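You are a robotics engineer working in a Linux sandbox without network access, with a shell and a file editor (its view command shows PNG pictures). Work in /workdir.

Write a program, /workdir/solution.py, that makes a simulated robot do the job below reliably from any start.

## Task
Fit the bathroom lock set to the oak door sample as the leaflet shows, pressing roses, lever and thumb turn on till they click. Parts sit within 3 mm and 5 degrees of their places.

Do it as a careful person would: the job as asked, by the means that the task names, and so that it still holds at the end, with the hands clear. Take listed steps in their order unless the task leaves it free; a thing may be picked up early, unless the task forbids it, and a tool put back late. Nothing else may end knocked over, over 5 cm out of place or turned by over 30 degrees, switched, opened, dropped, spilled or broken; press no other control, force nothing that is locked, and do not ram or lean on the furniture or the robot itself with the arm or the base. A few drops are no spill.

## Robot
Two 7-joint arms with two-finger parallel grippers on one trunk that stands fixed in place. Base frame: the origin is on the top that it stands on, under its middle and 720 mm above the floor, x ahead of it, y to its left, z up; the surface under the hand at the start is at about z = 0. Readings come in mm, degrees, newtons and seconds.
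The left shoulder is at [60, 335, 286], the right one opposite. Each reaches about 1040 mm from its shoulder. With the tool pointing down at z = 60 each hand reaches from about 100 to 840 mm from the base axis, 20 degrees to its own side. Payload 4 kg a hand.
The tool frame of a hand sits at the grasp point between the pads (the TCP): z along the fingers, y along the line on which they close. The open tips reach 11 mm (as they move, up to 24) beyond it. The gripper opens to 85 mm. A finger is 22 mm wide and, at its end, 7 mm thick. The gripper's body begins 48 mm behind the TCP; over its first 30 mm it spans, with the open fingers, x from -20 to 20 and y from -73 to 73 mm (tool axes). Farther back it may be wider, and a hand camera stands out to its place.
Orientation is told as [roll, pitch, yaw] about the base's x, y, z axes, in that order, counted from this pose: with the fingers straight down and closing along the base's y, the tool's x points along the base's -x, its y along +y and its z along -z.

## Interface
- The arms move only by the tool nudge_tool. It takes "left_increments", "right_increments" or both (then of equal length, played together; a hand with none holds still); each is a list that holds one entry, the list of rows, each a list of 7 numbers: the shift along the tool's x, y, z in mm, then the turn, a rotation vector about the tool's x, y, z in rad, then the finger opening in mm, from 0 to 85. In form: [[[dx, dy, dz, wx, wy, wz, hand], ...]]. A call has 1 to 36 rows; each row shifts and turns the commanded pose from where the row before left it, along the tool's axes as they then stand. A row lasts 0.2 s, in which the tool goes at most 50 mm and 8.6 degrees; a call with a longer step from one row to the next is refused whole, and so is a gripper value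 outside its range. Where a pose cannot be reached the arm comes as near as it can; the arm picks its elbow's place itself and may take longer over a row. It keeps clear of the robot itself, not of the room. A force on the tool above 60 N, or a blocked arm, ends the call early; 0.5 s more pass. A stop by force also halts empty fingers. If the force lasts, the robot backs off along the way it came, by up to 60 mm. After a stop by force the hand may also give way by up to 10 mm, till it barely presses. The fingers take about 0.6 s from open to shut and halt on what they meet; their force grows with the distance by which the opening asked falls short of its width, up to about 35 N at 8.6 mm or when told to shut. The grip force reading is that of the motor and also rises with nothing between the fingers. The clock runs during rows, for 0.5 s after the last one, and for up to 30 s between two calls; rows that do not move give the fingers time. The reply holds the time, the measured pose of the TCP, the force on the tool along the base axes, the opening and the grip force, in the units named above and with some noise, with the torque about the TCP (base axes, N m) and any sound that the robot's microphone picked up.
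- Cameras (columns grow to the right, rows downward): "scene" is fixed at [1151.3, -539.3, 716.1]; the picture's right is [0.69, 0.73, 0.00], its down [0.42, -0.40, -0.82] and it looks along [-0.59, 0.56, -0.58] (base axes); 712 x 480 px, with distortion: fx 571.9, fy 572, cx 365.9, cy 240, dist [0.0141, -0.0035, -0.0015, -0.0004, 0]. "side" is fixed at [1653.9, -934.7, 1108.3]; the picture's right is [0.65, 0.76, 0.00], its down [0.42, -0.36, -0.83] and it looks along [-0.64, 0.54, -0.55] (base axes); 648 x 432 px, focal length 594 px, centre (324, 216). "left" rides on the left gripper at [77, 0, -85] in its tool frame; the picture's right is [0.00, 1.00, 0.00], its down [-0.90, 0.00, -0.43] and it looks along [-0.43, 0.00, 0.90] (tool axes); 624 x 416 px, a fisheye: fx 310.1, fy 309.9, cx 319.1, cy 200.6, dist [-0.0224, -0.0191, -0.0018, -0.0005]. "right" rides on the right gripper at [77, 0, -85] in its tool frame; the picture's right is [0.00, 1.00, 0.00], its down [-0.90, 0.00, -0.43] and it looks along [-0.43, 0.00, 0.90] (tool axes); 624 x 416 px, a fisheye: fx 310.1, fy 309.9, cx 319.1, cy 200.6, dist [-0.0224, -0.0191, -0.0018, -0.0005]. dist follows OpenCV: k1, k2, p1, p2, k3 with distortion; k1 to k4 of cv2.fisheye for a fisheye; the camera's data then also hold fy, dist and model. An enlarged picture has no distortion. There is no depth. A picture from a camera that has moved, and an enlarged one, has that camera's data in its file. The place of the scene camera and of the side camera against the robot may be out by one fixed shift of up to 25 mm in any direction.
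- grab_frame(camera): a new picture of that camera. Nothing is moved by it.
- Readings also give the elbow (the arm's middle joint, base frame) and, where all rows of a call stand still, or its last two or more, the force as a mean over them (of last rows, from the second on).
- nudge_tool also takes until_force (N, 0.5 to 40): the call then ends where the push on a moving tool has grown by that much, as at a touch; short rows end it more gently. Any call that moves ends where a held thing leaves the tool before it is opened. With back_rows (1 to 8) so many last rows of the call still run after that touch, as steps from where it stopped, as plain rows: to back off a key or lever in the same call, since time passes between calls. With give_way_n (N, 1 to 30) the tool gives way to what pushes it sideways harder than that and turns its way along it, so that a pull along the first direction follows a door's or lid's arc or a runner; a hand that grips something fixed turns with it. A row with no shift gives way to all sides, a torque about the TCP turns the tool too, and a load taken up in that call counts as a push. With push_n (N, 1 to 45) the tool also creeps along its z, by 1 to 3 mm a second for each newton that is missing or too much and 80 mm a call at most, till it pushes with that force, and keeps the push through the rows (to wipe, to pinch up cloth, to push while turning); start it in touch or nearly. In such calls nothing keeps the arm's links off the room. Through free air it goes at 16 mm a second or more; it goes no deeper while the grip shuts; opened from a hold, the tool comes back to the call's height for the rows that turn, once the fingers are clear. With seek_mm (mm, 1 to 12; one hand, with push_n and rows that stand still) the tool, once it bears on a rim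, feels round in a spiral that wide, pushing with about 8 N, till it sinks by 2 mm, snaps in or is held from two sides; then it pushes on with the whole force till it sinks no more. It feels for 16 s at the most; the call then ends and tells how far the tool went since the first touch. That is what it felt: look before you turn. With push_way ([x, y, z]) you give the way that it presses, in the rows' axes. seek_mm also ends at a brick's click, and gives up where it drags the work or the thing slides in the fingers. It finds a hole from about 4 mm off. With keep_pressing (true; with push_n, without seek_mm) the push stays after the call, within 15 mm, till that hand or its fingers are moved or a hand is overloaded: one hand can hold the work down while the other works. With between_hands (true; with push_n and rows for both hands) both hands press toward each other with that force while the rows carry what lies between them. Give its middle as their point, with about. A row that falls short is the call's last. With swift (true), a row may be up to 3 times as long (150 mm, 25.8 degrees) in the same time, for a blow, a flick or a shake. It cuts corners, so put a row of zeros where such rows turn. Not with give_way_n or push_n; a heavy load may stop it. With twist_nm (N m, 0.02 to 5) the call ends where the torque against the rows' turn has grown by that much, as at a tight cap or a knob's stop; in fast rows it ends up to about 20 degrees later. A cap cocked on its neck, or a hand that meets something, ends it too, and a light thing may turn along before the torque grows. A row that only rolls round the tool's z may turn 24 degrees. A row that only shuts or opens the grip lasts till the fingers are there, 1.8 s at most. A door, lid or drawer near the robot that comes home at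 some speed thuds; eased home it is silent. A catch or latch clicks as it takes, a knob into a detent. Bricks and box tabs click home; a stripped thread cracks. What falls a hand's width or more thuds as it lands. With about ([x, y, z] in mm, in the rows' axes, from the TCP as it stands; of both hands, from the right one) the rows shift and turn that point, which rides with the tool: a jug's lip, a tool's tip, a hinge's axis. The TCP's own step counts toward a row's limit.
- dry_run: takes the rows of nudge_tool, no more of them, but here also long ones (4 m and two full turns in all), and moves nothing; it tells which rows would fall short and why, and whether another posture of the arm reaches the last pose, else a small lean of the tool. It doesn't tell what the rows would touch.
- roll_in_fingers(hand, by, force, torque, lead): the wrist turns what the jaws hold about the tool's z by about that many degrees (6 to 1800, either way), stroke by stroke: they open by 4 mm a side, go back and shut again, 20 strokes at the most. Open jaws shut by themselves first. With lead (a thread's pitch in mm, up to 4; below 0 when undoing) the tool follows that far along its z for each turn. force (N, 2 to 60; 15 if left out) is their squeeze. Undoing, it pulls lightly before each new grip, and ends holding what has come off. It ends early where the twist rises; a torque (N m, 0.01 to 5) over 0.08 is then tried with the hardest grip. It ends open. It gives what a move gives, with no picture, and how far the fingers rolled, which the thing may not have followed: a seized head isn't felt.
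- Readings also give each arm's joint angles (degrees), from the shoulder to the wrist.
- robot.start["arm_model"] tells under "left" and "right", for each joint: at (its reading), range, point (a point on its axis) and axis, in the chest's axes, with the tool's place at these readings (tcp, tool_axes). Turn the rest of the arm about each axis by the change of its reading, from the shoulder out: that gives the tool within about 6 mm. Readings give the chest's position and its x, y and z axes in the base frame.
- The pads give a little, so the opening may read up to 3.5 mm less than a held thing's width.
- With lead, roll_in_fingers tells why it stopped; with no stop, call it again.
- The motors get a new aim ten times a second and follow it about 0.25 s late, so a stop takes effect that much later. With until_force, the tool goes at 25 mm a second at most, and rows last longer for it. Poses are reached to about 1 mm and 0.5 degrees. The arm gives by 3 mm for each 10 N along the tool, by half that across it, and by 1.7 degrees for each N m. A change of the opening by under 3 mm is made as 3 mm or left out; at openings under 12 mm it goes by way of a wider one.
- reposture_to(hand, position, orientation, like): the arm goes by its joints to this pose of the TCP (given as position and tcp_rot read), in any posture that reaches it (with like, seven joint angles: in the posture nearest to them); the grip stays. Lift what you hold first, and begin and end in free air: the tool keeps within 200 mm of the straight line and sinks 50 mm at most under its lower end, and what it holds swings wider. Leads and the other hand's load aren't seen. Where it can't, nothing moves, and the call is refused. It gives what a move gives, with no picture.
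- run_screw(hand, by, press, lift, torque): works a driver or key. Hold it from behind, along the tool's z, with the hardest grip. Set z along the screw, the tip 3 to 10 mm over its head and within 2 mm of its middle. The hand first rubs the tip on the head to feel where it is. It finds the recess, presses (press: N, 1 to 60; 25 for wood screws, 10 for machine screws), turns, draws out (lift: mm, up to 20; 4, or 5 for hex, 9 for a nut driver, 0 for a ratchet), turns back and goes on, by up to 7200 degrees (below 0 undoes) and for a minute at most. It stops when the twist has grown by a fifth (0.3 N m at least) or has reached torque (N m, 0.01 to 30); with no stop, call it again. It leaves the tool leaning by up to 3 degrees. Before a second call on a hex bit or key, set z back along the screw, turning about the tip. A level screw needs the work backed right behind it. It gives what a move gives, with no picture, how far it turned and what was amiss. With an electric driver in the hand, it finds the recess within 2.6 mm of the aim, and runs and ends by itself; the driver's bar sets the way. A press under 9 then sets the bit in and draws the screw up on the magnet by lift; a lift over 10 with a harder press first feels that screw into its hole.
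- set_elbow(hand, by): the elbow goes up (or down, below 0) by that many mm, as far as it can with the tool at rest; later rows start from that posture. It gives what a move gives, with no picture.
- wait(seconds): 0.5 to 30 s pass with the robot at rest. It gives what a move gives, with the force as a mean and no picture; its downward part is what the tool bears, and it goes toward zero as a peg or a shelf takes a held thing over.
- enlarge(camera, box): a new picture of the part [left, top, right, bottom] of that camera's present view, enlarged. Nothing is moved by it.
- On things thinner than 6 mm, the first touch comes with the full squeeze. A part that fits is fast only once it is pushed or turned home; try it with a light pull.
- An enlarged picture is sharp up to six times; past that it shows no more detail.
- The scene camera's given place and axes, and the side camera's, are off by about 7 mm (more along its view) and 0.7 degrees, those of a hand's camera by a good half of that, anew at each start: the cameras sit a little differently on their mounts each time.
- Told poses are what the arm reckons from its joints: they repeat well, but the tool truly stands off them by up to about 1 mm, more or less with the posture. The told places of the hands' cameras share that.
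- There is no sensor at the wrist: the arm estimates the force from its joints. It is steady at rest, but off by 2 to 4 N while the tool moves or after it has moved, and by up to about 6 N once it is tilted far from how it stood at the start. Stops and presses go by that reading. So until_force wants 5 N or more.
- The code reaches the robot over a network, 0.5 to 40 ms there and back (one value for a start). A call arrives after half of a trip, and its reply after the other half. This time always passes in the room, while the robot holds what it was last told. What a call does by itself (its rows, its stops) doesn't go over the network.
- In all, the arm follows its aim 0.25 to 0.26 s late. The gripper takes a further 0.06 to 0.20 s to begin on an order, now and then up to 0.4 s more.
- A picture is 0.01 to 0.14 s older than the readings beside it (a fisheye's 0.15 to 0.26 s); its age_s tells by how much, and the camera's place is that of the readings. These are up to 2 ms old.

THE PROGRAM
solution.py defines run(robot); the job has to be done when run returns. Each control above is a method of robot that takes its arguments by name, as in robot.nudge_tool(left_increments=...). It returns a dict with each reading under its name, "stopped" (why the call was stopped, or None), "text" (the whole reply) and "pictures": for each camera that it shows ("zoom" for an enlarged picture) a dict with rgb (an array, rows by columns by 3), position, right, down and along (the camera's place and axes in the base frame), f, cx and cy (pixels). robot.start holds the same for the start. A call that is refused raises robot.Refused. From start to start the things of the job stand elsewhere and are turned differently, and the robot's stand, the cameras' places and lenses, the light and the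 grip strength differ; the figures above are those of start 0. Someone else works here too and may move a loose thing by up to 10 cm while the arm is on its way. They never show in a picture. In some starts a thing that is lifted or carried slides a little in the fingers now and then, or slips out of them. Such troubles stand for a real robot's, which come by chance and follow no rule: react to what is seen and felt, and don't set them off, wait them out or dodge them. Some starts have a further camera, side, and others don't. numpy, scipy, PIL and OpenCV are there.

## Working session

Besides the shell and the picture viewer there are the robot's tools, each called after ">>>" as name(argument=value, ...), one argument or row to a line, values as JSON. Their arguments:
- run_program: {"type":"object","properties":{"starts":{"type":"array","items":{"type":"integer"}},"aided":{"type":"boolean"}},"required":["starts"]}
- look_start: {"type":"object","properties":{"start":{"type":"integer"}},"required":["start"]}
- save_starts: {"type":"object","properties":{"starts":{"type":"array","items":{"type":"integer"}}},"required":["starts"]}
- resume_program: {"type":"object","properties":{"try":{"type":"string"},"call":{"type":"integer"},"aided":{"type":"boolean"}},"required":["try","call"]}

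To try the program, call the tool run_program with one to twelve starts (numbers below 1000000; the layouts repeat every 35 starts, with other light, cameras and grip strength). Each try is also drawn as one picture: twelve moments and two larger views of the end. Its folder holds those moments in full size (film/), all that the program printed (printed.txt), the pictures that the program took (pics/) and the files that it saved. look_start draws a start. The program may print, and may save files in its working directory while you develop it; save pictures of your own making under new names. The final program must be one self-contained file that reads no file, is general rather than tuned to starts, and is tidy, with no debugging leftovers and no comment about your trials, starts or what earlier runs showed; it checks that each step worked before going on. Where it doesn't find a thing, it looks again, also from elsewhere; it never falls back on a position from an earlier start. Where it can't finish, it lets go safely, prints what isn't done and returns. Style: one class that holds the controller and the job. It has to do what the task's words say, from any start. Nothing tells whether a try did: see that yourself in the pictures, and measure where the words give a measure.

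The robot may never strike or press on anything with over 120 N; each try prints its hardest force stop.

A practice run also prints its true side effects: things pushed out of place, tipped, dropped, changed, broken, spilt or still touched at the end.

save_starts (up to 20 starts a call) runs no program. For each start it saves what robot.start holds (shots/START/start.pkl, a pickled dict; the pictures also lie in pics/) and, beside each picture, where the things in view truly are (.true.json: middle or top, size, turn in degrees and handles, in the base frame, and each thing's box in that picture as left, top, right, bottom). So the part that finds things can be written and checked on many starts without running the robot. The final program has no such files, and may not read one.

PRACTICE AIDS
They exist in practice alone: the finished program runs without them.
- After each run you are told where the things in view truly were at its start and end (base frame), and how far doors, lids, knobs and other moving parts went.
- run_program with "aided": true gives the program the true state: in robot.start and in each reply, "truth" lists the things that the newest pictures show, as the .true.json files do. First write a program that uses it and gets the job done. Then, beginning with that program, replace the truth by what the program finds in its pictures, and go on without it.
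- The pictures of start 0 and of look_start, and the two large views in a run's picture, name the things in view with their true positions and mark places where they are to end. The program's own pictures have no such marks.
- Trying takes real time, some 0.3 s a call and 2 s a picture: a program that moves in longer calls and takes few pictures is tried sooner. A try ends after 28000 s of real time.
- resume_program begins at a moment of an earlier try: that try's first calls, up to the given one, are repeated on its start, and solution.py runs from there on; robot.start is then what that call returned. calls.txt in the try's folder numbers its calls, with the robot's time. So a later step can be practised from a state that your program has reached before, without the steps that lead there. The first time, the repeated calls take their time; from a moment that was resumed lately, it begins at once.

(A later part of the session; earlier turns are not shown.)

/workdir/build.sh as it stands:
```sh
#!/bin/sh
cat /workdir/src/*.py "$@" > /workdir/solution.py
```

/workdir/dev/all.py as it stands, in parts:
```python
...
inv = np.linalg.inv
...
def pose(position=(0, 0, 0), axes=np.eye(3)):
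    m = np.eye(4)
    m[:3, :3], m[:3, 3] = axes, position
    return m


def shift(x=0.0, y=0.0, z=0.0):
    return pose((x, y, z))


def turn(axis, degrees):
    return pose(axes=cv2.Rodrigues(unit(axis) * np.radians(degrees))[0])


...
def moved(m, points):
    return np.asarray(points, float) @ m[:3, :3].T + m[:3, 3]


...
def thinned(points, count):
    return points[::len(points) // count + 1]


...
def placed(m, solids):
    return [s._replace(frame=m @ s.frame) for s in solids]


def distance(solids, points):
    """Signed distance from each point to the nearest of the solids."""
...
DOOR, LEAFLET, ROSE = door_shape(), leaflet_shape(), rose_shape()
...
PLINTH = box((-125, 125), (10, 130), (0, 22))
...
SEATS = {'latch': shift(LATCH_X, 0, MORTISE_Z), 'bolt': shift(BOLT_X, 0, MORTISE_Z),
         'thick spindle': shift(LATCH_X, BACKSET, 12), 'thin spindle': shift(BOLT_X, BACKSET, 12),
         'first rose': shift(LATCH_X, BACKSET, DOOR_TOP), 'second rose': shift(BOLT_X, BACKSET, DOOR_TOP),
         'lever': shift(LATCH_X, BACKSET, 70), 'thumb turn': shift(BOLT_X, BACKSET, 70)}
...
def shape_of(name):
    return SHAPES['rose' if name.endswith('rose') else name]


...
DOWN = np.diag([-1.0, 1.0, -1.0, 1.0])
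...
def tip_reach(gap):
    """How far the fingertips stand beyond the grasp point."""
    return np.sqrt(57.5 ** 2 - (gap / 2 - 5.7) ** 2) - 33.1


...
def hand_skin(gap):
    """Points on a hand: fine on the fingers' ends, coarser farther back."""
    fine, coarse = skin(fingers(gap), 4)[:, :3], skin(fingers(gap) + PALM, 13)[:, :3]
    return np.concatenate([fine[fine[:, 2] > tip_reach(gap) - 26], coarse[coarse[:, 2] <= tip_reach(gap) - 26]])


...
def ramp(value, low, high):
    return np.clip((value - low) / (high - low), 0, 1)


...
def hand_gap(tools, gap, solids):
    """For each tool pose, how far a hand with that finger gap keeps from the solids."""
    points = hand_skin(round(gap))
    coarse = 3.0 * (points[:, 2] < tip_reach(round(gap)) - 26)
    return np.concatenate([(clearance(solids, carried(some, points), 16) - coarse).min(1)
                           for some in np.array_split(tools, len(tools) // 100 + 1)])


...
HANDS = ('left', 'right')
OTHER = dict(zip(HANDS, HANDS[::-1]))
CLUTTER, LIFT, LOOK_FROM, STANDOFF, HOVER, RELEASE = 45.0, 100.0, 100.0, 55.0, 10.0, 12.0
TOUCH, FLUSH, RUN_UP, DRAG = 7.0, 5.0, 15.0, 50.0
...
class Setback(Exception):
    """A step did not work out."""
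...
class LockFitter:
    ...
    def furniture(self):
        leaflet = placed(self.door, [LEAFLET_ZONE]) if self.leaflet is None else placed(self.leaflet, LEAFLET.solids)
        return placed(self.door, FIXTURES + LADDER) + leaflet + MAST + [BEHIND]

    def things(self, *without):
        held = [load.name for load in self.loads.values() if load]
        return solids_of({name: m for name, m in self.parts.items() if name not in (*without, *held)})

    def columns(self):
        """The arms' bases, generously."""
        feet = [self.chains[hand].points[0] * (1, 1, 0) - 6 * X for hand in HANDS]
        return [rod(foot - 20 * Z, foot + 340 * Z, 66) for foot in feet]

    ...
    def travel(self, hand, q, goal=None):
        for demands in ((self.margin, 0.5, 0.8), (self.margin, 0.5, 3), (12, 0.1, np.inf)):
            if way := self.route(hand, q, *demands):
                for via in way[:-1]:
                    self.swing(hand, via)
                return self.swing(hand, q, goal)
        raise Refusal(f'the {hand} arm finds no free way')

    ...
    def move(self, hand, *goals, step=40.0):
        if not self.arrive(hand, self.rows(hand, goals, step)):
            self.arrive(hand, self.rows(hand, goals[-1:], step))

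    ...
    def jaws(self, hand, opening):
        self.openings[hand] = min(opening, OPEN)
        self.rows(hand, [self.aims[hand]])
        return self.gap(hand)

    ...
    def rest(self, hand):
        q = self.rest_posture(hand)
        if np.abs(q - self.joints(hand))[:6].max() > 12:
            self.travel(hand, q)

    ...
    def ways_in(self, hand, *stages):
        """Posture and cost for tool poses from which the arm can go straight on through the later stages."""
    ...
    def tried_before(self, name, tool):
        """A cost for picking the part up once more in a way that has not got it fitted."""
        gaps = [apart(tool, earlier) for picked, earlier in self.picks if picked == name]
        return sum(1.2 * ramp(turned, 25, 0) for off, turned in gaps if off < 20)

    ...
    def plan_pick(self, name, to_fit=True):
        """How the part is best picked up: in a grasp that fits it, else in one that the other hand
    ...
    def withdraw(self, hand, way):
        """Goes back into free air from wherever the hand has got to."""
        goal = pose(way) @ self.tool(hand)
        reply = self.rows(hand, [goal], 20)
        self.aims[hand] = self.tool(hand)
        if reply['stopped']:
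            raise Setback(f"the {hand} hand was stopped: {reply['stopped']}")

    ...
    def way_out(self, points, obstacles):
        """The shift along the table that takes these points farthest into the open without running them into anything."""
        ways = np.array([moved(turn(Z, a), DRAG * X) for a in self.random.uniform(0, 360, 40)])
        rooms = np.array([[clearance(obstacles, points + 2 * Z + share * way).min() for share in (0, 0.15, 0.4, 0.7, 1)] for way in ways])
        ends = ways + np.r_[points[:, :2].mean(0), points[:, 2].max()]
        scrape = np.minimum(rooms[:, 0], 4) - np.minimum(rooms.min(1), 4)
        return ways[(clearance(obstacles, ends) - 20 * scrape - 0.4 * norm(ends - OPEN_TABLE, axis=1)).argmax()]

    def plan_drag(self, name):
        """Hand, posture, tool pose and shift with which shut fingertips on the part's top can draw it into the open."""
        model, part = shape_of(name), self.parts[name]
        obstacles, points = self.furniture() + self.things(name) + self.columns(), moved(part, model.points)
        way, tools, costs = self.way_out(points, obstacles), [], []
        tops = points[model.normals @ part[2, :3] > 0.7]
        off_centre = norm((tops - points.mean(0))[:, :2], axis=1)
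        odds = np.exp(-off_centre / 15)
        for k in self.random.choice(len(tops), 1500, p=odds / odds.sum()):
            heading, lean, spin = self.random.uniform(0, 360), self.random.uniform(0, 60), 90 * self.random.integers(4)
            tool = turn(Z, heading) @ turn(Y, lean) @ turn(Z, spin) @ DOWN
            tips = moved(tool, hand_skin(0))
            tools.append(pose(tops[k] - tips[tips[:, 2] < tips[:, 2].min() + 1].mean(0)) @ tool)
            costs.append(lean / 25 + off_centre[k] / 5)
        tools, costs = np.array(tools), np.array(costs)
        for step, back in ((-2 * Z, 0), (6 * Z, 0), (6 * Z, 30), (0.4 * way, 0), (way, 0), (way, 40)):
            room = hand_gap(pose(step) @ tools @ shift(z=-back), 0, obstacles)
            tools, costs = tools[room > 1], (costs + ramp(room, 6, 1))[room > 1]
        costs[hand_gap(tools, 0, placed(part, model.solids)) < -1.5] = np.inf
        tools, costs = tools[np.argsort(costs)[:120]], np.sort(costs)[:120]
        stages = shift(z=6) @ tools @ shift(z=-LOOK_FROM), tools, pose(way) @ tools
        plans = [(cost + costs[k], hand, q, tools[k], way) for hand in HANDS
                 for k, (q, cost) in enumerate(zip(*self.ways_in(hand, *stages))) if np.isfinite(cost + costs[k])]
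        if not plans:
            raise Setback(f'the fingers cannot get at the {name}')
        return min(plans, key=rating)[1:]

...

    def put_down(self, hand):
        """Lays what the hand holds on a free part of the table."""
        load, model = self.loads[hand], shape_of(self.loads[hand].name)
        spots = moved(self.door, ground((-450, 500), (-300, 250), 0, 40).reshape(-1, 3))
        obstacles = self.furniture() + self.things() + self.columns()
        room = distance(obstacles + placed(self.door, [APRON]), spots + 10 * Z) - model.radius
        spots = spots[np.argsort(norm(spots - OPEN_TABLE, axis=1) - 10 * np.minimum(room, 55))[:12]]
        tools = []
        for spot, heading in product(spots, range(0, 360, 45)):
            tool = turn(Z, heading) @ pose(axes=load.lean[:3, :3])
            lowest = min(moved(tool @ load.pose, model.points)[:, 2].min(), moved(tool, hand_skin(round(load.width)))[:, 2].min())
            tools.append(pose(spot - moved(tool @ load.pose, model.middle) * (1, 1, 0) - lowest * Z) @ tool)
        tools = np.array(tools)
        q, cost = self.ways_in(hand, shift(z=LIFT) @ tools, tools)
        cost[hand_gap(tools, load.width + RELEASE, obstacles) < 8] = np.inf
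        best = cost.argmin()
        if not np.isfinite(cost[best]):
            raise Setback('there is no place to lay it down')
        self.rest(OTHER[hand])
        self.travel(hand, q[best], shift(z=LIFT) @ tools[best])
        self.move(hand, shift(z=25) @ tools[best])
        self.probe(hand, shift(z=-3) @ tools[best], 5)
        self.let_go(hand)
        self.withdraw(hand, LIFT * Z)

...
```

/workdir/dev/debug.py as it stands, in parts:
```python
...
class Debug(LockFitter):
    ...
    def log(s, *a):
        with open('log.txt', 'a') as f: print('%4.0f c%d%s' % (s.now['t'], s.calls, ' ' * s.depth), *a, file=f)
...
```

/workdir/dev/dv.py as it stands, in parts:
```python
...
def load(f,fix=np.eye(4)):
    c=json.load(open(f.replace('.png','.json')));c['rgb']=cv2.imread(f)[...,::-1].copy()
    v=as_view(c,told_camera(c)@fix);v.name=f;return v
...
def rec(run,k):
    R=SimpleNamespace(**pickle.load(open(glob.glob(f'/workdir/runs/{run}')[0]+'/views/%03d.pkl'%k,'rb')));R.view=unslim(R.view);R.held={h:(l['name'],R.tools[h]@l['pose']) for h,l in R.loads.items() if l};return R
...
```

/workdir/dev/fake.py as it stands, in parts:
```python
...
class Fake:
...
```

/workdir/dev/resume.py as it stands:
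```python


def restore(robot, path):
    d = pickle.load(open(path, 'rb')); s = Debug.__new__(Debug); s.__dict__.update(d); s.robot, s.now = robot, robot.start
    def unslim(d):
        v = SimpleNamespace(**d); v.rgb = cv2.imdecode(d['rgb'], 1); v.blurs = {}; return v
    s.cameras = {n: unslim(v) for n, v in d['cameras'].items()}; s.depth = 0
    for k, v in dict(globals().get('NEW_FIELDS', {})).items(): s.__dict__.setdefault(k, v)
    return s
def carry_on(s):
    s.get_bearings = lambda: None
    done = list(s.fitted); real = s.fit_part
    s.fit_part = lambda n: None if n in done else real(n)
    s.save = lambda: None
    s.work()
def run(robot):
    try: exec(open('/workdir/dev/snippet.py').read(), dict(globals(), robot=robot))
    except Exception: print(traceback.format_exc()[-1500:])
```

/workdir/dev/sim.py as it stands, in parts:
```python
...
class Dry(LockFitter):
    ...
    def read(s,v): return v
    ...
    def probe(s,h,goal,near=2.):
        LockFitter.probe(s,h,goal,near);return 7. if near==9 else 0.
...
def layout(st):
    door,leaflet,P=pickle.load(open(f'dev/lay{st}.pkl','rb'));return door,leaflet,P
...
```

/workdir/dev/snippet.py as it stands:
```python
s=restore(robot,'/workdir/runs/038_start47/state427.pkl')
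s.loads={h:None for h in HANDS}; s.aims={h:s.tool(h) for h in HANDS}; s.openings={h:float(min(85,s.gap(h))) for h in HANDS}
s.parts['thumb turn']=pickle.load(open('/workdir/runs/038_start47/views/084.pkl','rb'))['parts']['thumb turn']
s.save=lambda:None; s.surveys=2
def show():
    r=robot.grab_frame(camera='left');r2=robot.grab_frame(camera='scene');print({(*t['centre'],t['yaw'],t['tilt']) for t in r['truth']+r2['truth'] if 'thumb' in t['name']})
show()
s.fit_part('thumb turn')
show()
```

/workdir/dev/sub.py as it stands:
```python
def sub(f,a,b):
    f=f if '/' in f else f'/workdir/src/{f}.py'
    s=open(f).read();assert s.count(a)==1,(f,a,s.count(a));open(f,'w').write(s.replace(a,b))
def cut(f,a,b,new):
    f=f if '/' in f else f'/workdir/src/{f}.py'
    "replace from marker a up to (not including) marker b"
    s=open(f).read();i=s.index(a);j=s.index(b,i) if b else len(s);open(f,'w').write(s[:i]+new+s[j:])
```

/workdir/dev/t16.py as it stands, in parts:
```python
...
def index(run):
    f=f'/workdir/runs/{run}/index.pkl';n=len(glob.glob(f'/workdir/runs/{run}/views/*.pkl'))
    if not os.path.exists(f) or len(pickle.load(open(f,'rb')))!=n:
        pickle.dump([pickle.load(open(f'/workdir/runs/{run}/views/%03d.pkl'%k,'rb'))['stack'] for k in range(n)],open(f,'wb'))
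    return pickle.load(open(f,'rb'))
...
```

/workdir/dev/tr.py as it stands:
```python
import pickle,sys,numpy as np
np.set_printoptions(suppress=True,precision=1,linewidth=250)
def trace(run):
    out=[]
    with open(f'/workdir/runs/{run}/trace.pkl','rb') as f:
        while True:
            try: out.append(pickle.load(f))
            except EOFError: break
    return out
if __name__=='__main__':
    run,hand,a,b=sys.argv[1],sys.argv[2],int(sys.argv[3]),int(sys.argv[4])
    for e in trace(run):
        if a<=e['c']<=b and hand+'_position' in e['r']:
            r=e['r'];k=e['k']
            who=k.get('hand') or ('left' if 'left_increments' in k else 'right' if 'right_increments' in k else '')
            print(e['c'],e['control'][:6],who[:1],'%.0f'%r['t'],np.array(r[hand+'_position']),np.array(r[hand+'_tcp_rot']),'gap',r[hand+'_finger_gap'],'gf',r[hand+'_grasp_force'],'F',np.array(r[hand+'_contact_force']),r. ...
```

```bash
cd /workdir && export OMP_NUM_THREADS=1 OPENBLAS_NUM_THREADS=1 && cat dev/sub.py && python3 - <<'EOF'
exec(open('/workdir/dev/sub.py').read())
cut('70_handle','    def plan_drag(self, name):','    def put_down(self, hand):','''    def catches(self, name, opening, way, obstacles):
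        """Tool poses, with their costs, in which the fingers get at least some of the part between them and can go on along the way."""
        model, part = shape_of(name), self.parts[name]
        points, tools, costs = moved(part, thinned(model.points, 300)), [], []
        for point in self.random.choice(points, 700):
            lean = self.random.uniform(-60, 60)
            tool = turn(Z, self.random.uniform(0, 360)) @ turn(Y, lean) @ DOWN
            tips = moved(tool, hand_skin(0))
            tools.append(pose(np.r_[point[:2], points[:, 2].min() + 2] - tips[tips[:, 2] < tips[:, 2].min() + 1].mean(0)) @ tool)
            x, _, z = moved(inv(tools[-1]), points).T
            bite = np.mean((np.abs(x) < 10) & (z < tip_reach(0) - 2))
            costs.append(abs(lean) / 25 - 1.5 * np.log(bite) if bite > 0.04 else np.inf)
        tools, costs = np.array(tools)[np.isfinite(costs)], np.array(costs)[np.isfinite(costs)]
        stages = [(0, back, opening, obstacles + placed(part, model.solids)) for back in (0, 15, 40)]
        for share, back, gap, solids in stages + [(share, 0, gap, obstacles) for share in (0, 0.4, 1) for gap in (8, opening)]:
            room = hand_gap(pose(share * way) @ tools @ shift(z=-back), gap, solids) if len(tools) else np.zeros(0)
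            tools, costs = tools[room > 1], (costs + 0.5 * ramp(room, 6, 1))[room > 1]
        return tools[np.argsort(costs)[:50]], np.sort(costs)[:50]

    def plan_drag(self, name):
        """Hand, posture, tool pose, opening and shift with which the part can be slid into the open."""
        obstacles, plans = self.furniture() + self.things(name) + self.columns(), []
        way = self.way_out(moved(self.parts[name], shape_of(name).points), obstacles)
        for opening in (28, 48, 72):
            tools, costs = self.catches(name, opening, way, obstacles)
            for hand in HANDS if len(tools) else ():
                q, efforts = self.ways_in(hand, tools @ shift(z=-LOOK_FROM), tools, pose(way) @ tools)
                plans += [(cost + effort + self.tried_before(name, tool), hand, posture, tool, opening, way)
                          for cost, effort, posture, tool in zip(costs, efforts, q, tools) if np.isfinite(effort)]
        if not plans:
            raise Setback(f'the fingers cannot get at the {name}')
        return min(plans, key=rating)[1:]

    def drag(self, name):
        """Gets a part out of a place in which there is no proper grasp: pinches it anyhow and slides it along the table."""
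        hand, q, tool, opening, way = self.plan_drag(name)
        self.picks.append((name, tool))
        self.rest(OTHER[hand])
        self.travel(hand, q, tool @ shift(z=-LOOK_FROM))
        self.jaws(hand, opening)
        try:
            self.move(hand, tool @ shift(z=-35))
            if self.probe(hand, tool) > 3.5 or self.jaws(hand, 0) < 2:
                raise Setback(f'the fingers did not get the {name}')
            self.probe(hand, pose(way + Z) @ tool)
            self.parts[name] = pose((self.tool(hand) - tool)[:3, 3] * (1, 1, 0)) @ self.parts[name]
        finally:
            self.jaws(hand, opening)
            self.withdraw(hand, -LOOK_FROM * tool[:3, 2])

''')
EOF
cat > dev/t44.py <<'EOF'
__name__='x';exec(open('/workdir/dev/sim.py').read())
for run,k in (('039_start47',76),('038_start47',84),('040_start47',110),('040_start47',120),('040_start47',144)):
  R=rec(run,k);s=Dry(Fake(12));s.door,s.leaflet,s.parts,s.fitted=R.door,R.leaflet,dict(R.parts),list(R.fitted);s.margin=22;name='thumb turn'
  print('part',moved(inv(s.door)@s.parts[name],shape_of(name).middle))
  for _ in range(2):
    t=time.time();h,q,tool,op,way=s.plan_drag(name);print(h,op,moved(inv(s.door)@tool,24*Z),tool[:3,2],tool[:3,1],way,time.time()-t)
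EOF
./build.sh && python3 dev/t44.py
```

```text
def sub(f,a,b):
    f=f if '/' in f else f'/workdir/src/{f}.py'
    s=open(f).read();assert s.count(a)==1,(f,a,s.count(a));open(f,'w').write(s.replace(a,b))
def cut(f,a,b,new):
    f=f if '/' in f else f'/workdir/src/{f}.py'
    "replace from marker a up to (not including) marker b"
    s=open(f).read();i=s.index(a);j=s.index(b,i) if b else len(s);open(f,'w').write(s[:i]+new+s[j:])
part [ -0.66 -13.91  10.75]
left 72 [  2.05 -20.61   5.23] [-0.03  0.26 -0.96] [-0.99 -0.12  0.  ] [ -6.42 -49.59   0.  ] 1.4799237251281738
right 72 [  9.93 -12.37  10.33] [-0.04  0.69 -0.73] [1.   0.06 0.  ] [ -4.88 -49.76   0.  ] 1.2778680324554443
part [ -0.49 -19.45  10.74]
right 72 [ -0.83 -32.37   3.63] [-0.01  0.11 -0.99] [0.99 0.13 0.  ] [ -6.37 -49.59   0.  ] 1.4000837802886963
right 72 [ -6.73 -18.64   7.09] [-0.08  0.38 -0.92] [0.98 0.21 0.  ] [ -4.88 -49.76   0.  ] 1.457331895828247
part [-18.87  -9.82   9.72]
right 72 [-19.85 -13.29   8.17] [-0.04  0.67 -0.74] [1.   0.05 0.  ] [ -6.37 -49.59   0.  ] 1.3725368976593018
right 72 [-30.55 -15.53   6.14] [ 0.02  0.48 -0.88] [ 1.   -0.04  0.  ] [  3.13 -49.9    0.  ] 1.320185661315918
part [-18.28 -12.26  14.57]
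right 48 [-22.39 -11.39   6.74] [-0.06  0.54 -0.84] [0.99 0.11 0.  ] [ -6.37 -49.59   0.  ] 1.4277923107147217
left 72 [-30.47 -17.41   5.34] [-0.06  0.41 -0.91] [-0.99 -0.15  0.  ] [  3.13 -49.9    0.  ] 1.4194672107696533
part [-24.12  -8.93  14.07]
right 72 [-29.37 -17.3    9.43] [-0.06  0.39 -0.92] [0.99 0.16 0.  ] [-18.86 -46.31   0.  ] 1.3553524017333984
right 72 [-39.33 -15.51  10.57] [-0.04  0.5  -0.86] [1.   0.07 0.  ] [-17.62 -46.79   0.  ] 1.3615803718566895
```

```bash
cd /workdir && ./build.sh dev/debug.py dev/resume.py && grep -n "drag" dev/debug.py
```

```text
61:TRACED = 'get_bearings calibrate survey locate examine in_seat plan_pick pick hand_over find_lugs put_down insert push align spindle_top slide_in seek feel check_load grip clear_away drag fit_part'.split()
```

>>> resume_program(
  try="038_start47",
  call=462,
  aided=true,
)

```text
start 47: the program ran to its end; ended at 1097 s after 71 calls; force stops 0; side effects: none; picture: runs/041_start47/film.png
truly, at the start (base frame, mm): tubular latch middle [326.0, -121.0, 11.0], turned 23.0 degrees; thick spindle middle [155.0, 115.0, 46.0], turned 0.0 degrees; tubular bolt middle [487.0, -42.0, 10.0], turned -155.0 degrees; thin spindle middle [155.0, 50.0, 42.0], turned 0.0 degrees; door rose middle [789.0, -28.0, 9.0], turned 120.0 degrees; door rose middle [579.0, -21.0, 9.0], turned 108.0 degrees; lever handle middle [688.0, 116.0, 24.0], turned -160.0 degrees; thumb turn middle [417.0, -5.0, 10.0], turned 30.0 degrees
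truly, at the end (base frame, mm): tubular latch middle [435.0, 81.0, 44.0], turned 0.0 degrees; tubular bolt middle [520.0, 85.0, 44.0], turned 0.0 degrees; thin spindle middle [520.0, 107.0, 48.0], turned 90.0 degrees; door rose middle [435.0, 107.0, 66.0], turned -180.0 degrees; door rose middle [520.0, 107.0, 66.0], turned 0.0 degrees; lever handle middle [436.0, 159.0, 95.0], turned -1.0 degrees; thumb turn middle [520.0, 107.0, 87.0], turned 180.0 degrees; lock set leaflet middle [828.0, 301.0, 133.0], turned 0.0 degrees
{(479.0, 36.0, 10.0, 33.0, 112)}
thumb turn: the fingers did not get the thumb turn
{(520.0, 107.0, 87.0, 180.0, 0)}
```

```bash
cd /workdir && grep -v 'feel\|slide_in\|REFUSED\|check_load' runs/041_start47/log.txt | cut -c1-170 | head -60; for h in left right; do python3 dev/tr.py 041_start47 $h 434 460 | grep " ${h:0:1} " | grep nudge | cut -c1-190; done
```

```text
 957 c433  locate thumb turn v74-75 sc0.72  err [0.4 0.2 1. ] tilt 112/112 yaw 2
 957 c433  plan_pick thumb turn  None
 976 c440  !! drag thumb turn the fingers did not get the thumb turn
 989 c447  locate thumb turn v76-77 sc0.82  err [-0.3  0.4  0.4] tilt 103/103 yaw -2
 989 c447  plan_pick thumb turn  right cost 8.0 lean 24 w36 open 44 fits False
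1010 c455   grip right thumb turn  gap 35.8
1012 c456  pick thumb turn v78-78 m0.43
1039 c467   grip left thumb turn  gap 9.9
1042 c469  hand_over right v79-80 
1076 c484   align left thumb turn v81-84 
1076 c484   spindle_top thin spindle  [ 0.4  0.5 72. ]
1092 c490       > nudge_tool  |  row 3 (left hand): it sank and bears again, or is held from two sides
1092 c490    seek left   went [-2.4  1.  -3.3] F [1.3 1.8 0.9]
1095 c492      > nudge_tool snap | w 8 (left hand): the force on the tool changed by as much as was asked
1097 c494  insert left v81-84 
1097 c494 fit_part thumb turn v74-84 
435 nudge_ l 968 [488.7  -4.  125.2] [  0.1 -16.3  95.3] gap 72.0 gf 0.0 F [-0.1  1.7 -1.7]  
436 nudge_ l 969 [486.6  14.1  62.8] [  0.1 -16.4  95.4] gap 72.0 gf 0.0 F [ 0.7  0.6 -1.6]  
437 nudge_ l 971 [485.7  24.9  29. ] [  0.1 -16.4  95.4] gap 72.0 gf 0.1 F [-0.1  0.9 -1.5]  
438 nudge_ l 972 [486.9  20.5  33.9] [  0.  -15.9  95.3] gap 0.0 gf 37.3 F [ 0.8 -1.1  6.5]  
439 nudge_ l 974 [486.6  20.9  33.7] [  0.  -15.8  95.3] gap 73.0 gf 0.0 F [-0.6  1.7 -2. ]  
440 nudge_ l 976 [488.7  -7.  129. ] [  0.  -15.5  95.3] gap 72.3 gf 0.0 F [-0.6  1.2 -1.6]  
457 nudge_ l 1013 [225.8 298.9 403.9] [   0.1    0.  -179.9] gap 32.6 gf 0.2 F [-0.2  0.3 -0.6]  
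452 nudge_ r 1006 [481.  -16.2 121.8] [  -9.7   21.9 -104.3] gap 44.2 gf 0.1 F [-0.7  1.7 -0.5]  
453 nudge_ r 1007 [476.8  10.1  61.7] [  -9.8   21.8 -104.3] gap 44.2 gf 0.1 F [-0.7  0.9  0.4]  
454 nudge_ r 1009 [474.2  24.2  29.8] [  -9.8   21.8 -104.3] gap 44.2 gf 0.0 F [-0.9 -3.8 -1.3]  
455 nudge_ r 1010 [474.8  23.4  29.8] [  -9.7   21.8 -104.3] gap 35.8 gf 47.6 F [-1.4 -2.  -0.7]  
456 nudge_ r 1012 [474.2  23.3 129.8] [  -9.7   21.8 -104.3] gap 35.8 gf 47.8 F [-0.6 -0.7 -1.3]  
```

```bash
cd /workdir && export OMP_NUM_THREADS=1 OPENBLAS_NUM_THREADS=1 && python3 - <<'EOF'
exec(open('/workdir/dev/sub.py').read())
sub('70_handle','for opening in (28, 48, 72):','for opening in (26, 42, 56, 72):')
sub('70_handle','''                plans += [(cost + effort + self.tried_before(name, tool), hand, posture, tool, opening, way)
''','''                plans += [(cost + effort + opening / 40 + self.tried_before(name, tool), hand, posture, tool, opening, way)
''')
EOF
cat dev/sim.py; sed -n 1,60p src/40_parts.py | head -5; grep -n "^def " src/40_parts.py src/35_find.py; nproc
```

```text
exec(open('/workdir/dev/dv.py').read());exec(open('dev/fake.py').read())
import traceback
real_fit_pose,real_fit=fit_pose,fit
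def fit_pose(model,views,guess,*a,**k): return guess,.5
def fit(model,views,place,spread,*a,**k):
    if len(spread)==1:
        g=place(np.zeros(1),views[0]);fit.n=getattr(fit,'n',0)+1
        return np.zeros(1),(.6 if fit.n%36==fit.pick else .1)
    return np.zeros(len(spread)),.5
def onto_lugs(views,rose): return rose@turn(Z,40),.5
class Dry(LockFitter):
    def photo(s,c,p,r): 
        s.call('wait',seconds=.5);return SimpleNamespace(screens=[],camera=s.camera_pose(c),slack=1)
    def read(s,v): return v
    def anchored(s,v,p): return v
    def face(s,h,p,d,l,**k):
        LockFitter.face(s,h,p,d,l,**k)
        if 'along' in k: LOG.append('w%.1f'%abs(unit(p-s.camera_pose(h)[:3,3])@k['along']))
    def get_bearings(s): s.margin=22
    def check_load(s,h,views=None): pass
    def locate(s,n):
        s.parts[n]=bedded(shape_of(n),s.parts[n],s.furniture()+[TABLE])
        s.close_views(moved(s.parts[n],shape_of(n).middle),60,[n])
    def holds(s,h,w): return True
    def grip(s,h,n,part,g):
        LockFitter.grip(s,h,n,part,g);s.robot.r[h+'_finger_gap']=g.width;s.now=s.robot.r;s.openings[h]=g.width
    def press(s,h,goal,way,forces):
        if not s.loads[h] or not s.loads[h].name.endswith('rose'): s.sounds.append('snap')
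    def probe(s,h,goal,near=2.):
        LockFitter.probe(s,h,goal,near);return 7. if near==9 else 0.
    def short_of(s,h,goal,way): return max(0.,LockFitter.short_of(s,h,goal,way))
    def swing(s,h,q,goal=None):
        if s.loads[h]:
            T=forward(s.chains[h],np.linspace(s.joints(h),q,11))[0];LOG.append('<%.1f>'%s.peril(h,T).max())
        LockFitter.swing(s,h,q,goal)
    def survey(s): raise Setback('survey')
    def recover(s,n):
        raise Setback('stop')
def wrap(n):
    f=getattr(Dry,n)
    def g(s,*a,**k):
        t=time.time();t0=s.now['t']
        try: r=f(s,*a,**k)
        except Setback as e: LOG.append('%s!(%s)'%(n,e));raise
        if n=='plan_pick': LOG.append('| %s:'%a[0][:7]+('NONE' if r is None else ' %s c%.1f/%.1f lean%.0f'%(r.hand[0],r.cost,getattr(r,'total',0),np.degrees(np.arccos(-r.tool[2,2]))))+' %.0fs'%(time.time()-t))
        elif n in('insert','find_lugs'): pass
        elif n!='pick': LOG.append('%s[%.0f,%.0fs]'%(n,s.now['t']-t0,time.time()-t))
        return r
    setattr(Dry,n,g)
for n in('plan_pick','pick','hand_over','find_lugs','put_down','insert','clear_away','push'): wrap(n)
def layout(st):
    door,leaflet,P=pickle.load(open(f'dev/lay{st}.pkl','rb'));return door,leaflet,P
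if __name__=='__main__':
  for st in map(int,sys.argv[1:]):
    s=Dry(Fake(st));s.door,s.leaflet,s.parts=layout(st);LOG=[];t=time.time();fit.pick=1+st*7%35;fit.n=0
    try: s.work()
    except Exception: traceback.print_exc()
    print(st,'T=%.0f cpu=%.0f'%(s.now['t'],time.time()-t),' '.join(LOG),flush=True)


# ---------------------------------------------------------------- finding the loose parts

SURE, LUG_DARKNESS = 0.47, 0.25
src/40_parts.py:8:def worktop_grid():
src/40_parts.py:12:def floor_at(door, points):
src/40_parts.py:17:def read_metal(view, door, furniture):
src/40_parts.py:53:def edge_distances(view):
src/40_parts.py:68:def metal_spots(views, door, colour):
src/40_parts.py:84:def aspects(model):
src/40_parts.py:102:def agreement(model, views, poses, blur):
src/40_parts.py:130:def moved_by_each(poses, point):
src/40_parts.py:134:def likely_poses(model, views, spots, random, lean):
src/40_parts.py:166:def unlike(model, a, b):
src/40_parts.py:171:def onto_lugs(views, rose):
src/40_parts.py:183:def true_side(views, rose):
src/40_parts.py:191:def settle(model, views, guess, furniture=(), reaches=(4, 2, 1, 0.7)):
src/40_parts.py:202:def bedded(model, m, supports):
src/40_parts.py:208:def search(model, views, spots, random, furniture, lean=None, tries=6):
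src/40_parts.py:213:def standing(model, views, door, others, furniture):
src/40_parts.py:243:def clearest(views, point, door, count=3):
src/40_parts.py:254:def solids_of(parts):
src/40_parts.py:258:def unclaimed(patch, parts):
src/40_parts.py:262:def identify(names, known, views, door, furniture, random, tumbled):
src/35_find.py:5:def ramp(value, low, high):
src/35_find.py:9:def ground(xs, ys, z, step):
src/35_find.py:14:def log_colours(view):
src/35_find.py:20:def tones(view):
src/35_find.py:31:def likeness(tone, middle, spread):
src/35_find.py:35:def find_station(views, near=None):
src/35_find.py:64:def heading_of(m):
src/35_find.py:68:def find_leaflet(views, door):
1
```

```bash
cd /workdir && sed -n 1,284p src/40_parts.py
```

```text
# ---------------------------------------------------------------- finding the loose parts

SURE, LUG_DARKNESS = 0.47, 0.25


def worktop_grid():
    return ground(*((c - h, c + h) for c, h in zip(WORKTOP.frame[:2, 3], WORKTOP.half)), 0, 3)


def floor_at(door, points):
    """The height of what a part lies on there, the low boards aside."""
    return DOOR_TOP * (distance(DOOR.solids, moved(inv(door), points) * (1, 1, 0) + 40 * Z) < 0)


def read_metal(view, door, furniture):
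    """Adds maps to the view: for steel and for brass, the evidence for and against it in each pixel.
    Pixels whose background is not plain table or board count neither way."""
    size = view.rgb.shape[1::-1]
    coarse = (size[0] // 5, size[1] // 5)
    uv = (np.dstack(np.meshgrid(*map(np.arange, coarse))) + 0.5) * size / coarse - 0.5
    eye, sights = view.camera[:3, 3], rays(view, uv.reshape(-1, 2)) @ view.camera[:3, :3].T
    spots, above = (eye + sights * (eye[2] - z) / np.maximum(-sights[:, 2:], 1e-3) for z in (6, DOOR_TOP + 9))
    on_door = floor_at(door, above) > 0
    spots[on_door] = above[on_door]
    local = moved(inv(door), spots)
    known = (distance([WORKTOP], local) < 0) | on_door
    large = [s for s in furniture if s.half.min() > 10.5 or s.half.max() > 150] + view.screens
    known[known] = ~hidden(large, spots[known], eye, -8)
    to_board = distance(BOARDS, local - 3 * Z)
    near_board = (to_board < 16) | on_door | hidden(RACKS, local, moved(inv(door), eye))
    _, red, yellow = np.moveaxis(log_colours(view), 2, 0)

    def usual(image, where, otherwise):
        values = cv2.resize(image, coarse, interpolation=cv2.INTER_AREA).ravel()[known & where]
        return np.median(values) if len(values) > 60 else otherwise

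    def spread_out(values, operation):
        return cv2.resize(operation(np.float32(values).reshape(coarse[::-1]), np.ones((3, 3))), size)

    warmth = min(usual(red + yellow, ~near_board, 0.38), usual(red + yellow, to_board < -2, 0.38))
    table = usual(yellow, ~near_board, 0.15)
    board = usual(yellow, to_board < -2, table + 0.3)
    lit = ramp(view.rgb.max(2), 40, 70)
    steel = ramp(warmth - red - yellow, 0.08, 0.21) * lit
    brass = ramp(yellow - spread_out(np.where(near_board, board, table), cv2.dilate), 0.13, 0.3) * lit
    weight = spread_out(known, cv2.erode)[..., None]
    view.metal = {name: np.uint8(255 * np.dstack([m, 1 - m]) * weight) for name, m in (('steel', steel), ('brass', brass))}
    return view


def edge_distances(view):
    """For eight directions, each pixel's distance (in quarters) from a faint and from a clear edge that runs that way."""
    if 'edges' not in view.blurs:
        image = smoothed(view, 0.5)
        dx, dy = (cv2.Sobel(image, -1, *d) / (0.5 + image[..., :1] / 240) for d in ((1, 0), (0, 1)))
        strongest = (dx ** 2 + dy ** 2).argmax(2)[..., None]
        dx, dy = (np.take_along_axis(d, strongest, 2)[..., 0] for d in (dx, dy))
        heading = np.arctan2(dx, -dy) * 8 / np.pi
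        found = [cv2.Canny(np.int16(dx), np.int16(dy), 0.7 * level, level, L2gradient=True) > 0 for level in (22, 70)]
        view.blurs['edges'] = np.array([np.dstack([
            cv2.convertScaleAbs(np.minimum(cv2.distanceTransform(np.uint8(~(edges & along)), cv2.DIST_L2, 3), 64), alpha=4)
            for edges in found]) for along in (np.abs((heading - k + 4) % 8 - 4) < 1.1 for k in range(8))])
    return view.blurs['edges']


def metal_spots(views, door, colour):
    """Patches of the worktop where the views agree on seeing that metal, the clearest first."""
    grid = moved(door, worktop_grid())
    grid[..., 2] = floor_at(door, grid)
    best = np.zeros(grid.shape[:2], np.float32)
    for height in (12, 20, 30):
        seen = np.zeros(grid.shape[:2] + (2,), np.float32)
        for view in views:
            uv = project(view, grid + height * Z)
            seen += sample(view.metal[colour], uv) / 255 * within(view, uv)[..., None]
        best = np.maximum(best, cv2.GaussianBlur(seen[..., 0] / (seen.sum(2) + 0.3), (0, 0), 1.5))
    count, labels = cv2.connectedComponents(np.uint8(best > 0.3))
    blobs = sorted((labels == k for k in range(1, count)), key=lambda blob: -best[blob].sum())
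    return [grid[blob] for blob in blobs if blob.sum() >= 8]


def aspects(model):
    """What shows of the model from all round: edge points, their tangents, face points, their normals."""
    if not hasattr(model, 'aspects'):
        k = np.arange(200) + 0.5
        sights = np.c_[np.cos(2.4 * k), np.sin(2.4 * k), 0 * k] * np.sqrt(1 - (1 - k / 100) ** 2)[:, None] + (1 - k / 100)[:, None] * Z
        tables, areas = [], []
        for sight in sights:
            p, t, _ = visible_edges(model, model.middle + 300 * sight)
            flat = model.points @ frame(0 * Z, sight, X + 0.37 * Y)[:3, :3]
            order = np.argsort(-flat[:, 2] - 2 * model.normals @ sight)
            shown = order[np.unique(np.floor(flat[order, :2] / 3.5) @ (1, 1000), return_index=True)[1]]
            edge, face = (np.linspace(0, n - 1, 90).astype(int) for n in (len(p), len(shown)))
            tables.append([p[edge], t[edge], model.points[shown[face]], model.normals[shown[face]]])
            areas.append(len(shown))
        model.aspects = sights, np.float32(tables), np.array(areas) / max(areas)
    return model.aspects


def agreement(model, views, poses, blur):
    """How well the model in each pose agrees with the views, in edges and in colour, give or take blur mm.
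    Sides that lack the colour count little against it, since they mirror the table."""
    if len(poses) > 500:
        return np.concatenate([agreement(model, views, some, blur) for some in np.array_split(poses, len(poses) // 400 + 1)])
    sights, tables, areas = aspects(model)
    middles, total = moved_by_each(poses, model.middle), np.zeros(len(poses))
    for view in views:
        to_eye = view.camera[:3, 3] - middles
        aspect = ((to_eye[:, None] @ poses[:, :3, :3])[:, 0] @ sights.T).argmax(1)
        scale = view.f / norm(to_eye.mean(0))
        to_camera = np.float32(inv(view.camera) @ poses)
        turned = (tables[aspect].reshape(len(poses), -1, 3) @ to_camera[:, :3, :3].swapaxes(1, 2)).reshape(len(poses), 4, -1, 3)
        edge, face = (turned[:, i] + to_camera[:, None, :3, 3] for i in (0, 2))
        uv, ahead, inner = (np.float32(view.centre) + np.float32(view.f) * p[..., :2] / p[..., 2:] for p in (edge, edge + turned[:, 1], face))
        heading = np.rint(np.arctan2(ahead[..., 1] - uv[..., 1], ahead[..., 0] - uv[..., 0]) * 8 / np.pi).astype(int) % 8
        column, row = (np.clip(uv[..., i] + 0.5, 0, view.rgb.shape[1 - i] - 1).astype(int) for i in (0, 1))
        misses = np.float32(edge_distances(view)[heading, row, column]) / (4 * max(blur * scale, 1.2))
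        key = model.colour, round(blur * scale / 2 + 0.5)
        if key not in view.blurs:
            view.blurs[key] = cv2.GaussianBlur(view.metal[model.colour], (0, 0), key[1])
        seen = cv2.remap(view.blurs[key], inner, None, cv2.INTER_LINEAR) / np.float32(255)
        upward = np.clip(0.25 + turned[:, 3] @ np.float32(view.camera[2, :3]), 0.1, 1)
        total += (1 / (1 + misses ** 2)).mean((1, 2)) + 0.6 * areas[aspect] * (seen[..., 0] - upward * seen[..., 1]).mean(1)
    lowest = (poses[:, 2, :3] @ model.points[::5].T).min(1) + poses[:, 2, 3]
    return total / len(views) - 0.01 * np.maximum(np.minimum(np.abs(lowest - 9), np.abs(lowest - 9 - DOOR_TOP)) - 10, 0)


def moved_by_each(poses, point):
    return poses[:, :3, :3] @ point + poses[:, :3, 3]


def likely_poses(model, views, spots, random, lean):
    """Poses over the spots that agree best with the views, climbed to from random ones, unlike each other."""
    count = 4000
    upward = random.uniform(np.cos(np.radians(lean)), 1, count)
    angles = np.c_[random.uniform(0, 2 * np.pi, count), np.arccos(upward), random.uniform(0, 2 * np.pi, count)]
    turns = Rotation.from_euler('ZYZ', angles).as_matrix()
    middles = (spots[random.integers(len(spots), size=count)] + spots[random.integers(len(spots), size=count)]) / 2
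    middles[:, 2] += random.uniform(0, 14, count) - ((model.points[::7] - model.middle) @ turns[:, 2].T).min(0)

    def as_poses():
        poses = np.tile(np.eye(4), (len(turns), 1, 1))
        poses[:, :3, :3], poses[:, :3, 3] = turns, middles - turns @ model.middle
        return poses

    best = np.argsort(-agreement(model, views, as_poses(), 6))
    for keep, blur, step in ((300, 5, 5), (200, 4, 4), (150, 3, 3), (120, 2.5, 2.5), (100, 2, 2), (80, 1.5, 1.5), (60, 1.2, 1), (40, 1, 0.7)):
        turns, middles = np.repeat(turns[best[:keep]], 12, 0), np.repeat(middles[best[:keep]], 12, 0)
        noise = random.normal(0, step, (keep, 12, 6)) * (random.random((keep, 12, 6)) < 0.5)
        noise[:, 0] = 0
        noise = noise.reshape(-1, 6)
        turns = turns @ Rotation.from_rotvec(noise[:, 3:] / model.arms).as_matrix()
        middles = middles + noise[:, :3] * (1, 1, 0.6)
        toppled = turns[:, 2, 2] < np.cos(np.radians(min(lean + 10, 180)))
        scores = (agreement(model, views, as_poses(), blur) - toppled).reshape(keep, 12)
        best = (np.arange(keep) * 12 + scores.argmax(1))[np.argsort(-scores.max(1))]
    found = []
    for m in as_poses()[best]:
        if all(unlike(model, m, other) > 2.5 for other in found):
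            found.append(m)
    return found


def unlike(model, a, b):
    """How far the model's surface in one pose stands out of the model in the other."""
    return float(np.percentile(distance(model.solids, moved(inv(a) @ b, model.points[::5])), 97))


def onto_lugs(views, rose):
    """The rose's pose turned so that its lugs lie on the darkest two spots of its underside, and how dark these are."""
    angles = np.radians(np.arange(0, 360, 2))
    rings = np.array([np.c_[r * np.cos(angles), r * np.sin(angles), z + 0 * angles] for r in (18, 19, 20) for z in (-1, -2.5, -4)])
    facing = [view for view in views if moved(inv(rose), view.camera[:3, 3])[2] < -60]
    shades = [np.log(sample(view.rgb, project(view, moved(rose, rings))).max(2) + 8.0).mean(0) for view in facing]
    dark = np.mean([np.median(shade) - shade for shade in shades] or [0 * angles], 0)
    dark = np.mean([np.roll(dark, k) for k in range(-2, 3)], 0).reshape(2, -1)
    pairs = (dark.min(0) + dark.mean(0)) / 2
    return rose @ turn(Z, 2 * pairs.argmax()), pairs.max()


def true_side(views, rose):
    """A lying rose is upside down if its lugs show."""
    over = shift(z=9) @ turn(X, 180)
    upright = rose if rose[2, 2] > 0 else rose @ over
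    flipped, dark = onto_lugs(views, upright @ over)
    return flipped if dark > LUG_DARKNESS else upright


def settle(model, views, guess, furniture=(), reaches=(4, 2, 1, 0.7)):
    """Fits the edges near the guess; gives how well the model then agrees with the views, and its pose."""
    m, match = fit_pose(model, views, guess, (5, 5, 5, 10, 10, 10), reaches, furniture)
    if model.way is Y and m[2, 2] < 0:
        m = m @ turn(Y, 180)
    if model is ROSE:
        m, match = fit_pose(model, views, true_side(views, m), (2, 2, 2, 3, 3, 0.1), reaches[1:], furniture)
    in_view = min(1, len(support(model, views, m, furniture)) / (0.25 * len(model.edges)))
    return (match * in_view + agreement(model, views, m[None], 0.8)[0]) / 2, m


def bedded(model, m, supports):
    """The pose raised or lowered a little, so that the part rests on what is under it."""
    gap = distance(supports, moved(m, model.points[model.normals @ m[2, :3] < -0.5])).min()
    return shift(z=-gap) @ m if abs(gap) < 3.5 else m


def search(model, views, spots, random, furniture, lean=None, tries=6):
    guesses = likely_poses(model, views, spots, random, lean or model.lean)
    return max((settle(model, views, m, furniture) for m in guesses[:tries]), key=rating)


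def standing(model, views, door, others, furniture):
    """The best score and pose for a spindle on end, in a hole or not. It then mirrors the table, so its outline has to tell."""
    feet = worktop_grid().reshape(-1, 3)
    for solid in sorted(FIXTURES, key=lambda s: s.frame[2, 3] + s.half[2]):
        feet[distance([solid], feet * (1, 1, 0) + solid.frame[2, 3] * Z) < 0, 2] = solid.frame[2, 3] + solid.half[2]
    for hole in (*SPINDLE_RACK.values(), *(SEATS[name] for name in SPINDLE_RACK)):
        feet[norm(feet[:, :2] - hole[:2, 3], axis=1) < 7, 2] = hole[2, 3]
    poses = np.tile(door, (len(feet), 1, 1))
    poses[:, :3, 3] = moved(door, feet)
    poses = poses[distance(others, carried(poses, [15 * Z, 60 * Z])).min(1) > 12]
    total, count = np.zeros((2, len(poses)))
    for view in views:
        uv = project(view, carried(poses, [20 * Z, model.length * Z]))
        seen = within(view, uv).all(1)
        column, row = uv[seen].astype(int).T
        seen[seen] = (view.metal[model.colour][row, column].sum(2) > 128).all(0)
        if seen.any():
            total[seen] += agreement(model, [view], poses[seen], 2)
            count += seen
    scores, found = total / (count + 0.3), []
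    for _ in range(8):
        guess = poses[scores.argmax()]
        scores[norm((poses - guess)[:, :2, 3], axis=1) < 12] = 0
        facing = clearest(views, moved(guess, 30 * Z), door) or views
        for angle in (0, 30, 60):
            m, match = fit_pose(model, views, guess @ turn(Z, angle), (3, 3, 1, 0.7, 0.7, 12), (4, 2, 1, 0.7), furniture)
            found.append(((match + agreement(model, facing, m[None], 0.8)[0]) / 2, m))
    return max(found, key=rating)


def clearest(views, point, door, count=3):
    """The views that show the surroundings of the point best."""
    ring, worth, body = point + 25 * np.array([X, -X, Y, -Y, 0 * Z]), [], placed(door, DOOR.solids)
    ring = np.r_[ring[distance(body, ring) > 8], [point]]
    for view in views:
        uv, eye = project(view, ring), view.camera[:3, 3]
        seen = sample(view.metal['steel'], uv[None])[0].sum(1) / 255 * within(view, uv, 20) * ~hidden(body, ring, eye)
        worth.append(seen.mean() ** 2 * min(1.3, view.f / norm(point - eye)))
    return [views[k] for k in np.argsort(worth)[::-1][:count] if worth[k] > max(0.12, 0.35 * max(worth))]


def solids_of(parts):
    return [s for name, m in parts.items() for s in placed(m, shape_of(name).solids)]


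def unclaimed(patch, parts):
    return patch[np.min([distance(solids_of(parts), patch + z * Z) for z in (10, 25, 45)], 0) > 10]


def identify(names, known, views, door, furniture, random, tumbled):
    """Poses for the named parts. Distinctive shapes go first; each takes the patches that it explains."""
    patches = {colour: metal_spots(views, door, colour) for colour in ('steel', 'brass')}
    found, tried = dict(known), {}
    for name in sorted(names, key=lambda n: (n in SPINDLE_RACK, n == 'thumb turn', n == 'lever', n == 'latch')):
        model, best = shape_of(name), (SURE, None)
        for k, patch in enumerate(patches[model.colour]):
            patch = unclaimed(patch, found)
            seen_by = clearest(views, patch.mean(0) + 15 * Z, door) if len(patch) > len(model.points) / 18 else None
            if not seen_by:
                continue
            key = id(model), k, len(patch)
            if key not in tried:
                leans = {model.lean, 180 if tumbled else model.lean}
                score, m = max((search(model, seen_by, patch, random, furniture, lean, 4) for lean in leans), key=rating)
                covered = np.min([distance(placed(m, model.solids), patch + z * Z) for z in (10, 25)], 0) < 12
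                tried[key] = score - 0.15 * (1 - covered.mean()), m
            points = moved(tried[key][1], model.points)
            if max((distance(solids_of(found), points) < 1).mean(), (distance(furniture, points) < -1.5).mean()) < 0.25:
                best = max(best, tried[key], key=rating)
        if best[1] is not None:
            found[name] = best[1]
    return found
```

```bash
cd /workdir && export OMP_NUM_THREADS=1 OPENBLAS_NUM_THREADS=1 && ./build.sh && ls dev/lay*.pkl | head -40 | tr '\n' ' ' && cat > dev/t45.py <<'EOF'
__name__='x';exec(open('/workdir/dev/sim.py').read())
rng=np.random.default_rng(int(sys.argv[1]));LOG=[]
import glob
lays=[pickle.load(open(f,'rb')) for f in sorted(glob.glob('dev/lay*.pkl'))]
door,leaflet,_=layout(12)
for name in ('thumb turn','thin spindle','first rose','lever','bolt'):
  model=shape_of(name)
  for trial in range(8):
    s=Dry(Fake(12));s.door,s.leaflet=door,leaflet;s.margin=22
    s.fitted=list(SEATS)[:list(SEATS).index(name)];s.parts={n:door@SEATS[n] for n in s.fitted}
    while True:
        m=turn(X,90) if 'spindle' in name else pose(axes=lays[rng.integers(len(lays))][2][name][:3,:3])
        m=turn(Z,rng.uniform(0,360))@m
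        p=moved(m,model.points)
        spot=moved(door,(rng.uniform(-170,170),rng.uniform(-50,170),0))
        m=pose(spot-np.r_[p[:,:2].mean(0),p[:,2].min()])@m
        d=distance(s.furniture()+s.things(),moved(m,model.points)).min()
        d2=distance(placed(door,DOOR.solids+[PLINTH]),moved(m,model.points)).min()
        if 0<d and d2<4: break
    s.parts[name]=m;t=time.time()
    r=LockFitter.plan_pick(s,name);out='pick %.1f'%r.cost if r else 'no pick'
    if not r:
        try: h,q,tool,op,way=s.plan_drag(name);out+=' drag %s %d way %s'%(h,op,way.round())
        except Setback as e: out+=' NO DRAG'
    print(name,moved(inv(door)@m,model.middle).round(),'axis',(m[:3,2] if 'spin' in name or 'thumb' in name else m[:3,1]).round(1),out,'%.0fs'%(time.time()-t),flush=True)
EOF
timeout 560 python3 dev/t45.py 1
```

```text
dev/lay0.pkl dev/lay1.pkl dev/lay11.pkl dev/lay12.pkl dev/lay14.pkl dev/lay19.pkl dev/lay2.pkl dev/lay22.pkl dev/lay24.pkl dev/lay26.pkl dev/lay3.pkl dev/lay30.pkl dev/lay4.pkl dev/lay5.pkl dev/lay6.pkl dev/lay7.pkl dev/lay8.pkl dev/lay9.pkl thumb turn [ 87. -18.  11.] axis [ 0.5 -0.8 -0.4] pick 1.7 1s
thumb turn [ 64. -14.  13.] axis [-0.9  0.3  0.1] pick 8.1 1s
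thumb turn [127.  -7.  11.] axis [ 0.9 -0.1 -0.4] pick 5.3 1s
thumb turn [-92. -14.  11.] axis [ 0.9  0.3 -0.4] pick 9.8 5s
thumb turn [-105.  150.   11.] axis [-0.3 -0.9 -0.4] pick 6.7 1s
thumb turn [-59. 154.  11.] axis [-0.6 -0.7 -0.4] pick 7.9 1s
thumb turn [-31. -18.  13.] axis [ 0.3 -0.9  0.1] pick 2.2 1s
thumb turn [144. 121.  13.] axis [ 0.8 -0.5 -0.4] no pick NO DRAG 4s
thin spindle [124. 162.   3.] axis [ 0.1 -1.   0. ] no pick NO DRAG 3s
thin spindle [ 85. -21.   3.] axis [0.7 0.7 0. ] pick 4.5 1s
thin spindle [-23. 160.   3.] axis [0.7 0.7 0. ] pick 2.2 1s
thin spindle [144. 124.   3.] axis [-0.9  0.4  0. ] pick 5.0 1s
thin spindle [-11. -14.   3.] axis [-0.8 -0.5  0. ] no pick drag right 72 way [ -9. -49.   0.] 2s
thin spindle [  7. -14.   3.] axis [-0.8  0.5  0. ] no pick drag right 72 way [-20. -46.   0.] 2s
thin spindle [-134.  106.    3.] axis [-0.2 -1.   0. ] no pick NO DRAG 2s
thin spindle [ 30. 155.   3.] axis [ 0.8 -0.5  0. ] no pick drag left 42 way [-23.  44.   0.] 3s
first rose [ 18. -17.   9.] axis [-1. -0.  0.] pick 1.9 1s
first rose [ 13. 159.   9.] axis [ 0.4 -0.9  0. ] pick 1.5 1s
first rose [ 17. 160.   9.] axis [0.7 0.7 0. ] pick 0.9 1s
first rose [121. -19.   9.] axis [-0.2 -1.   0. ] pick 1.1 1s
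first rose [-96. 158.   9.] axis [ 0.3 -1.  -0. ] pick 0.7 1s
first rose [ -1. 156.   9.] axis [ 0.9 -0.5 -0. ] pick 1.2 1s
first rose [-14. 156.   9.] axis [-1.  -0.2 -0. ] pick 1.3 0s
first rose [-60. 157.   9.] axis [-0.2  1.   0. ] pick 1.2 1s
lever [-30. -48.  12.] axis [ 0.6 -0.8 -0. ] pick 1.2 1s
lever [ -3. -58.  21.] axis [ 0.6 -0.8 -0.1] pick 0.9 1s
lever [-138.  -53.   10.] axis [-0.3 -1.  -0. ] pick 1.2 1s
lever [-64. -38.  10.] axis [-1.  -0.2 -0. ] pick 1.6 1s
lever [ 61. -59.  10.] axis [-0.1 -1.  -0. ] pick 1.2 1s
lever [ 50. -27.  20.] axis [ 1.  -0.  -0.1] pick 4.1 2s
lever [-181.  116.   19.] axis [-0.8 -0.5  0. ] pick 1.0 1s
lever [ -2. -16.  19.] axis [-1.   0.2  0. ] pick 5.9 2s
bolt [-127.  -28.   11.] axis [-0.8 -0.5 -0.1] pick 4.6 0s
bolt [-162.  103.   14.] axis [-0.4  0.9 -0.2] pick 5.5 0s
bolt [-127.  162.   10.] axis [ 0.8 -0.6 -0.1] pick 0.4 0s
bolt [ 47. -43.  11.] axis [ 0.5 -0.9 -0.1] pick 2.7 0s
bolt [-108.  -34.   11.] axis [-0.4 -0.9 -0.1] pick 2.2 0s
bolt [ 91. 154.  11.] axis [ 1.  -0.  -0.1] pick 7.7 4s
bolt [-161.  145.   11.] axis [-0.8  0.6 -0.1] pick 2.4 0s
bolt [135. -30.  13.] axis [-0.4  0.9 -0.1] pick 5.5 1s
```

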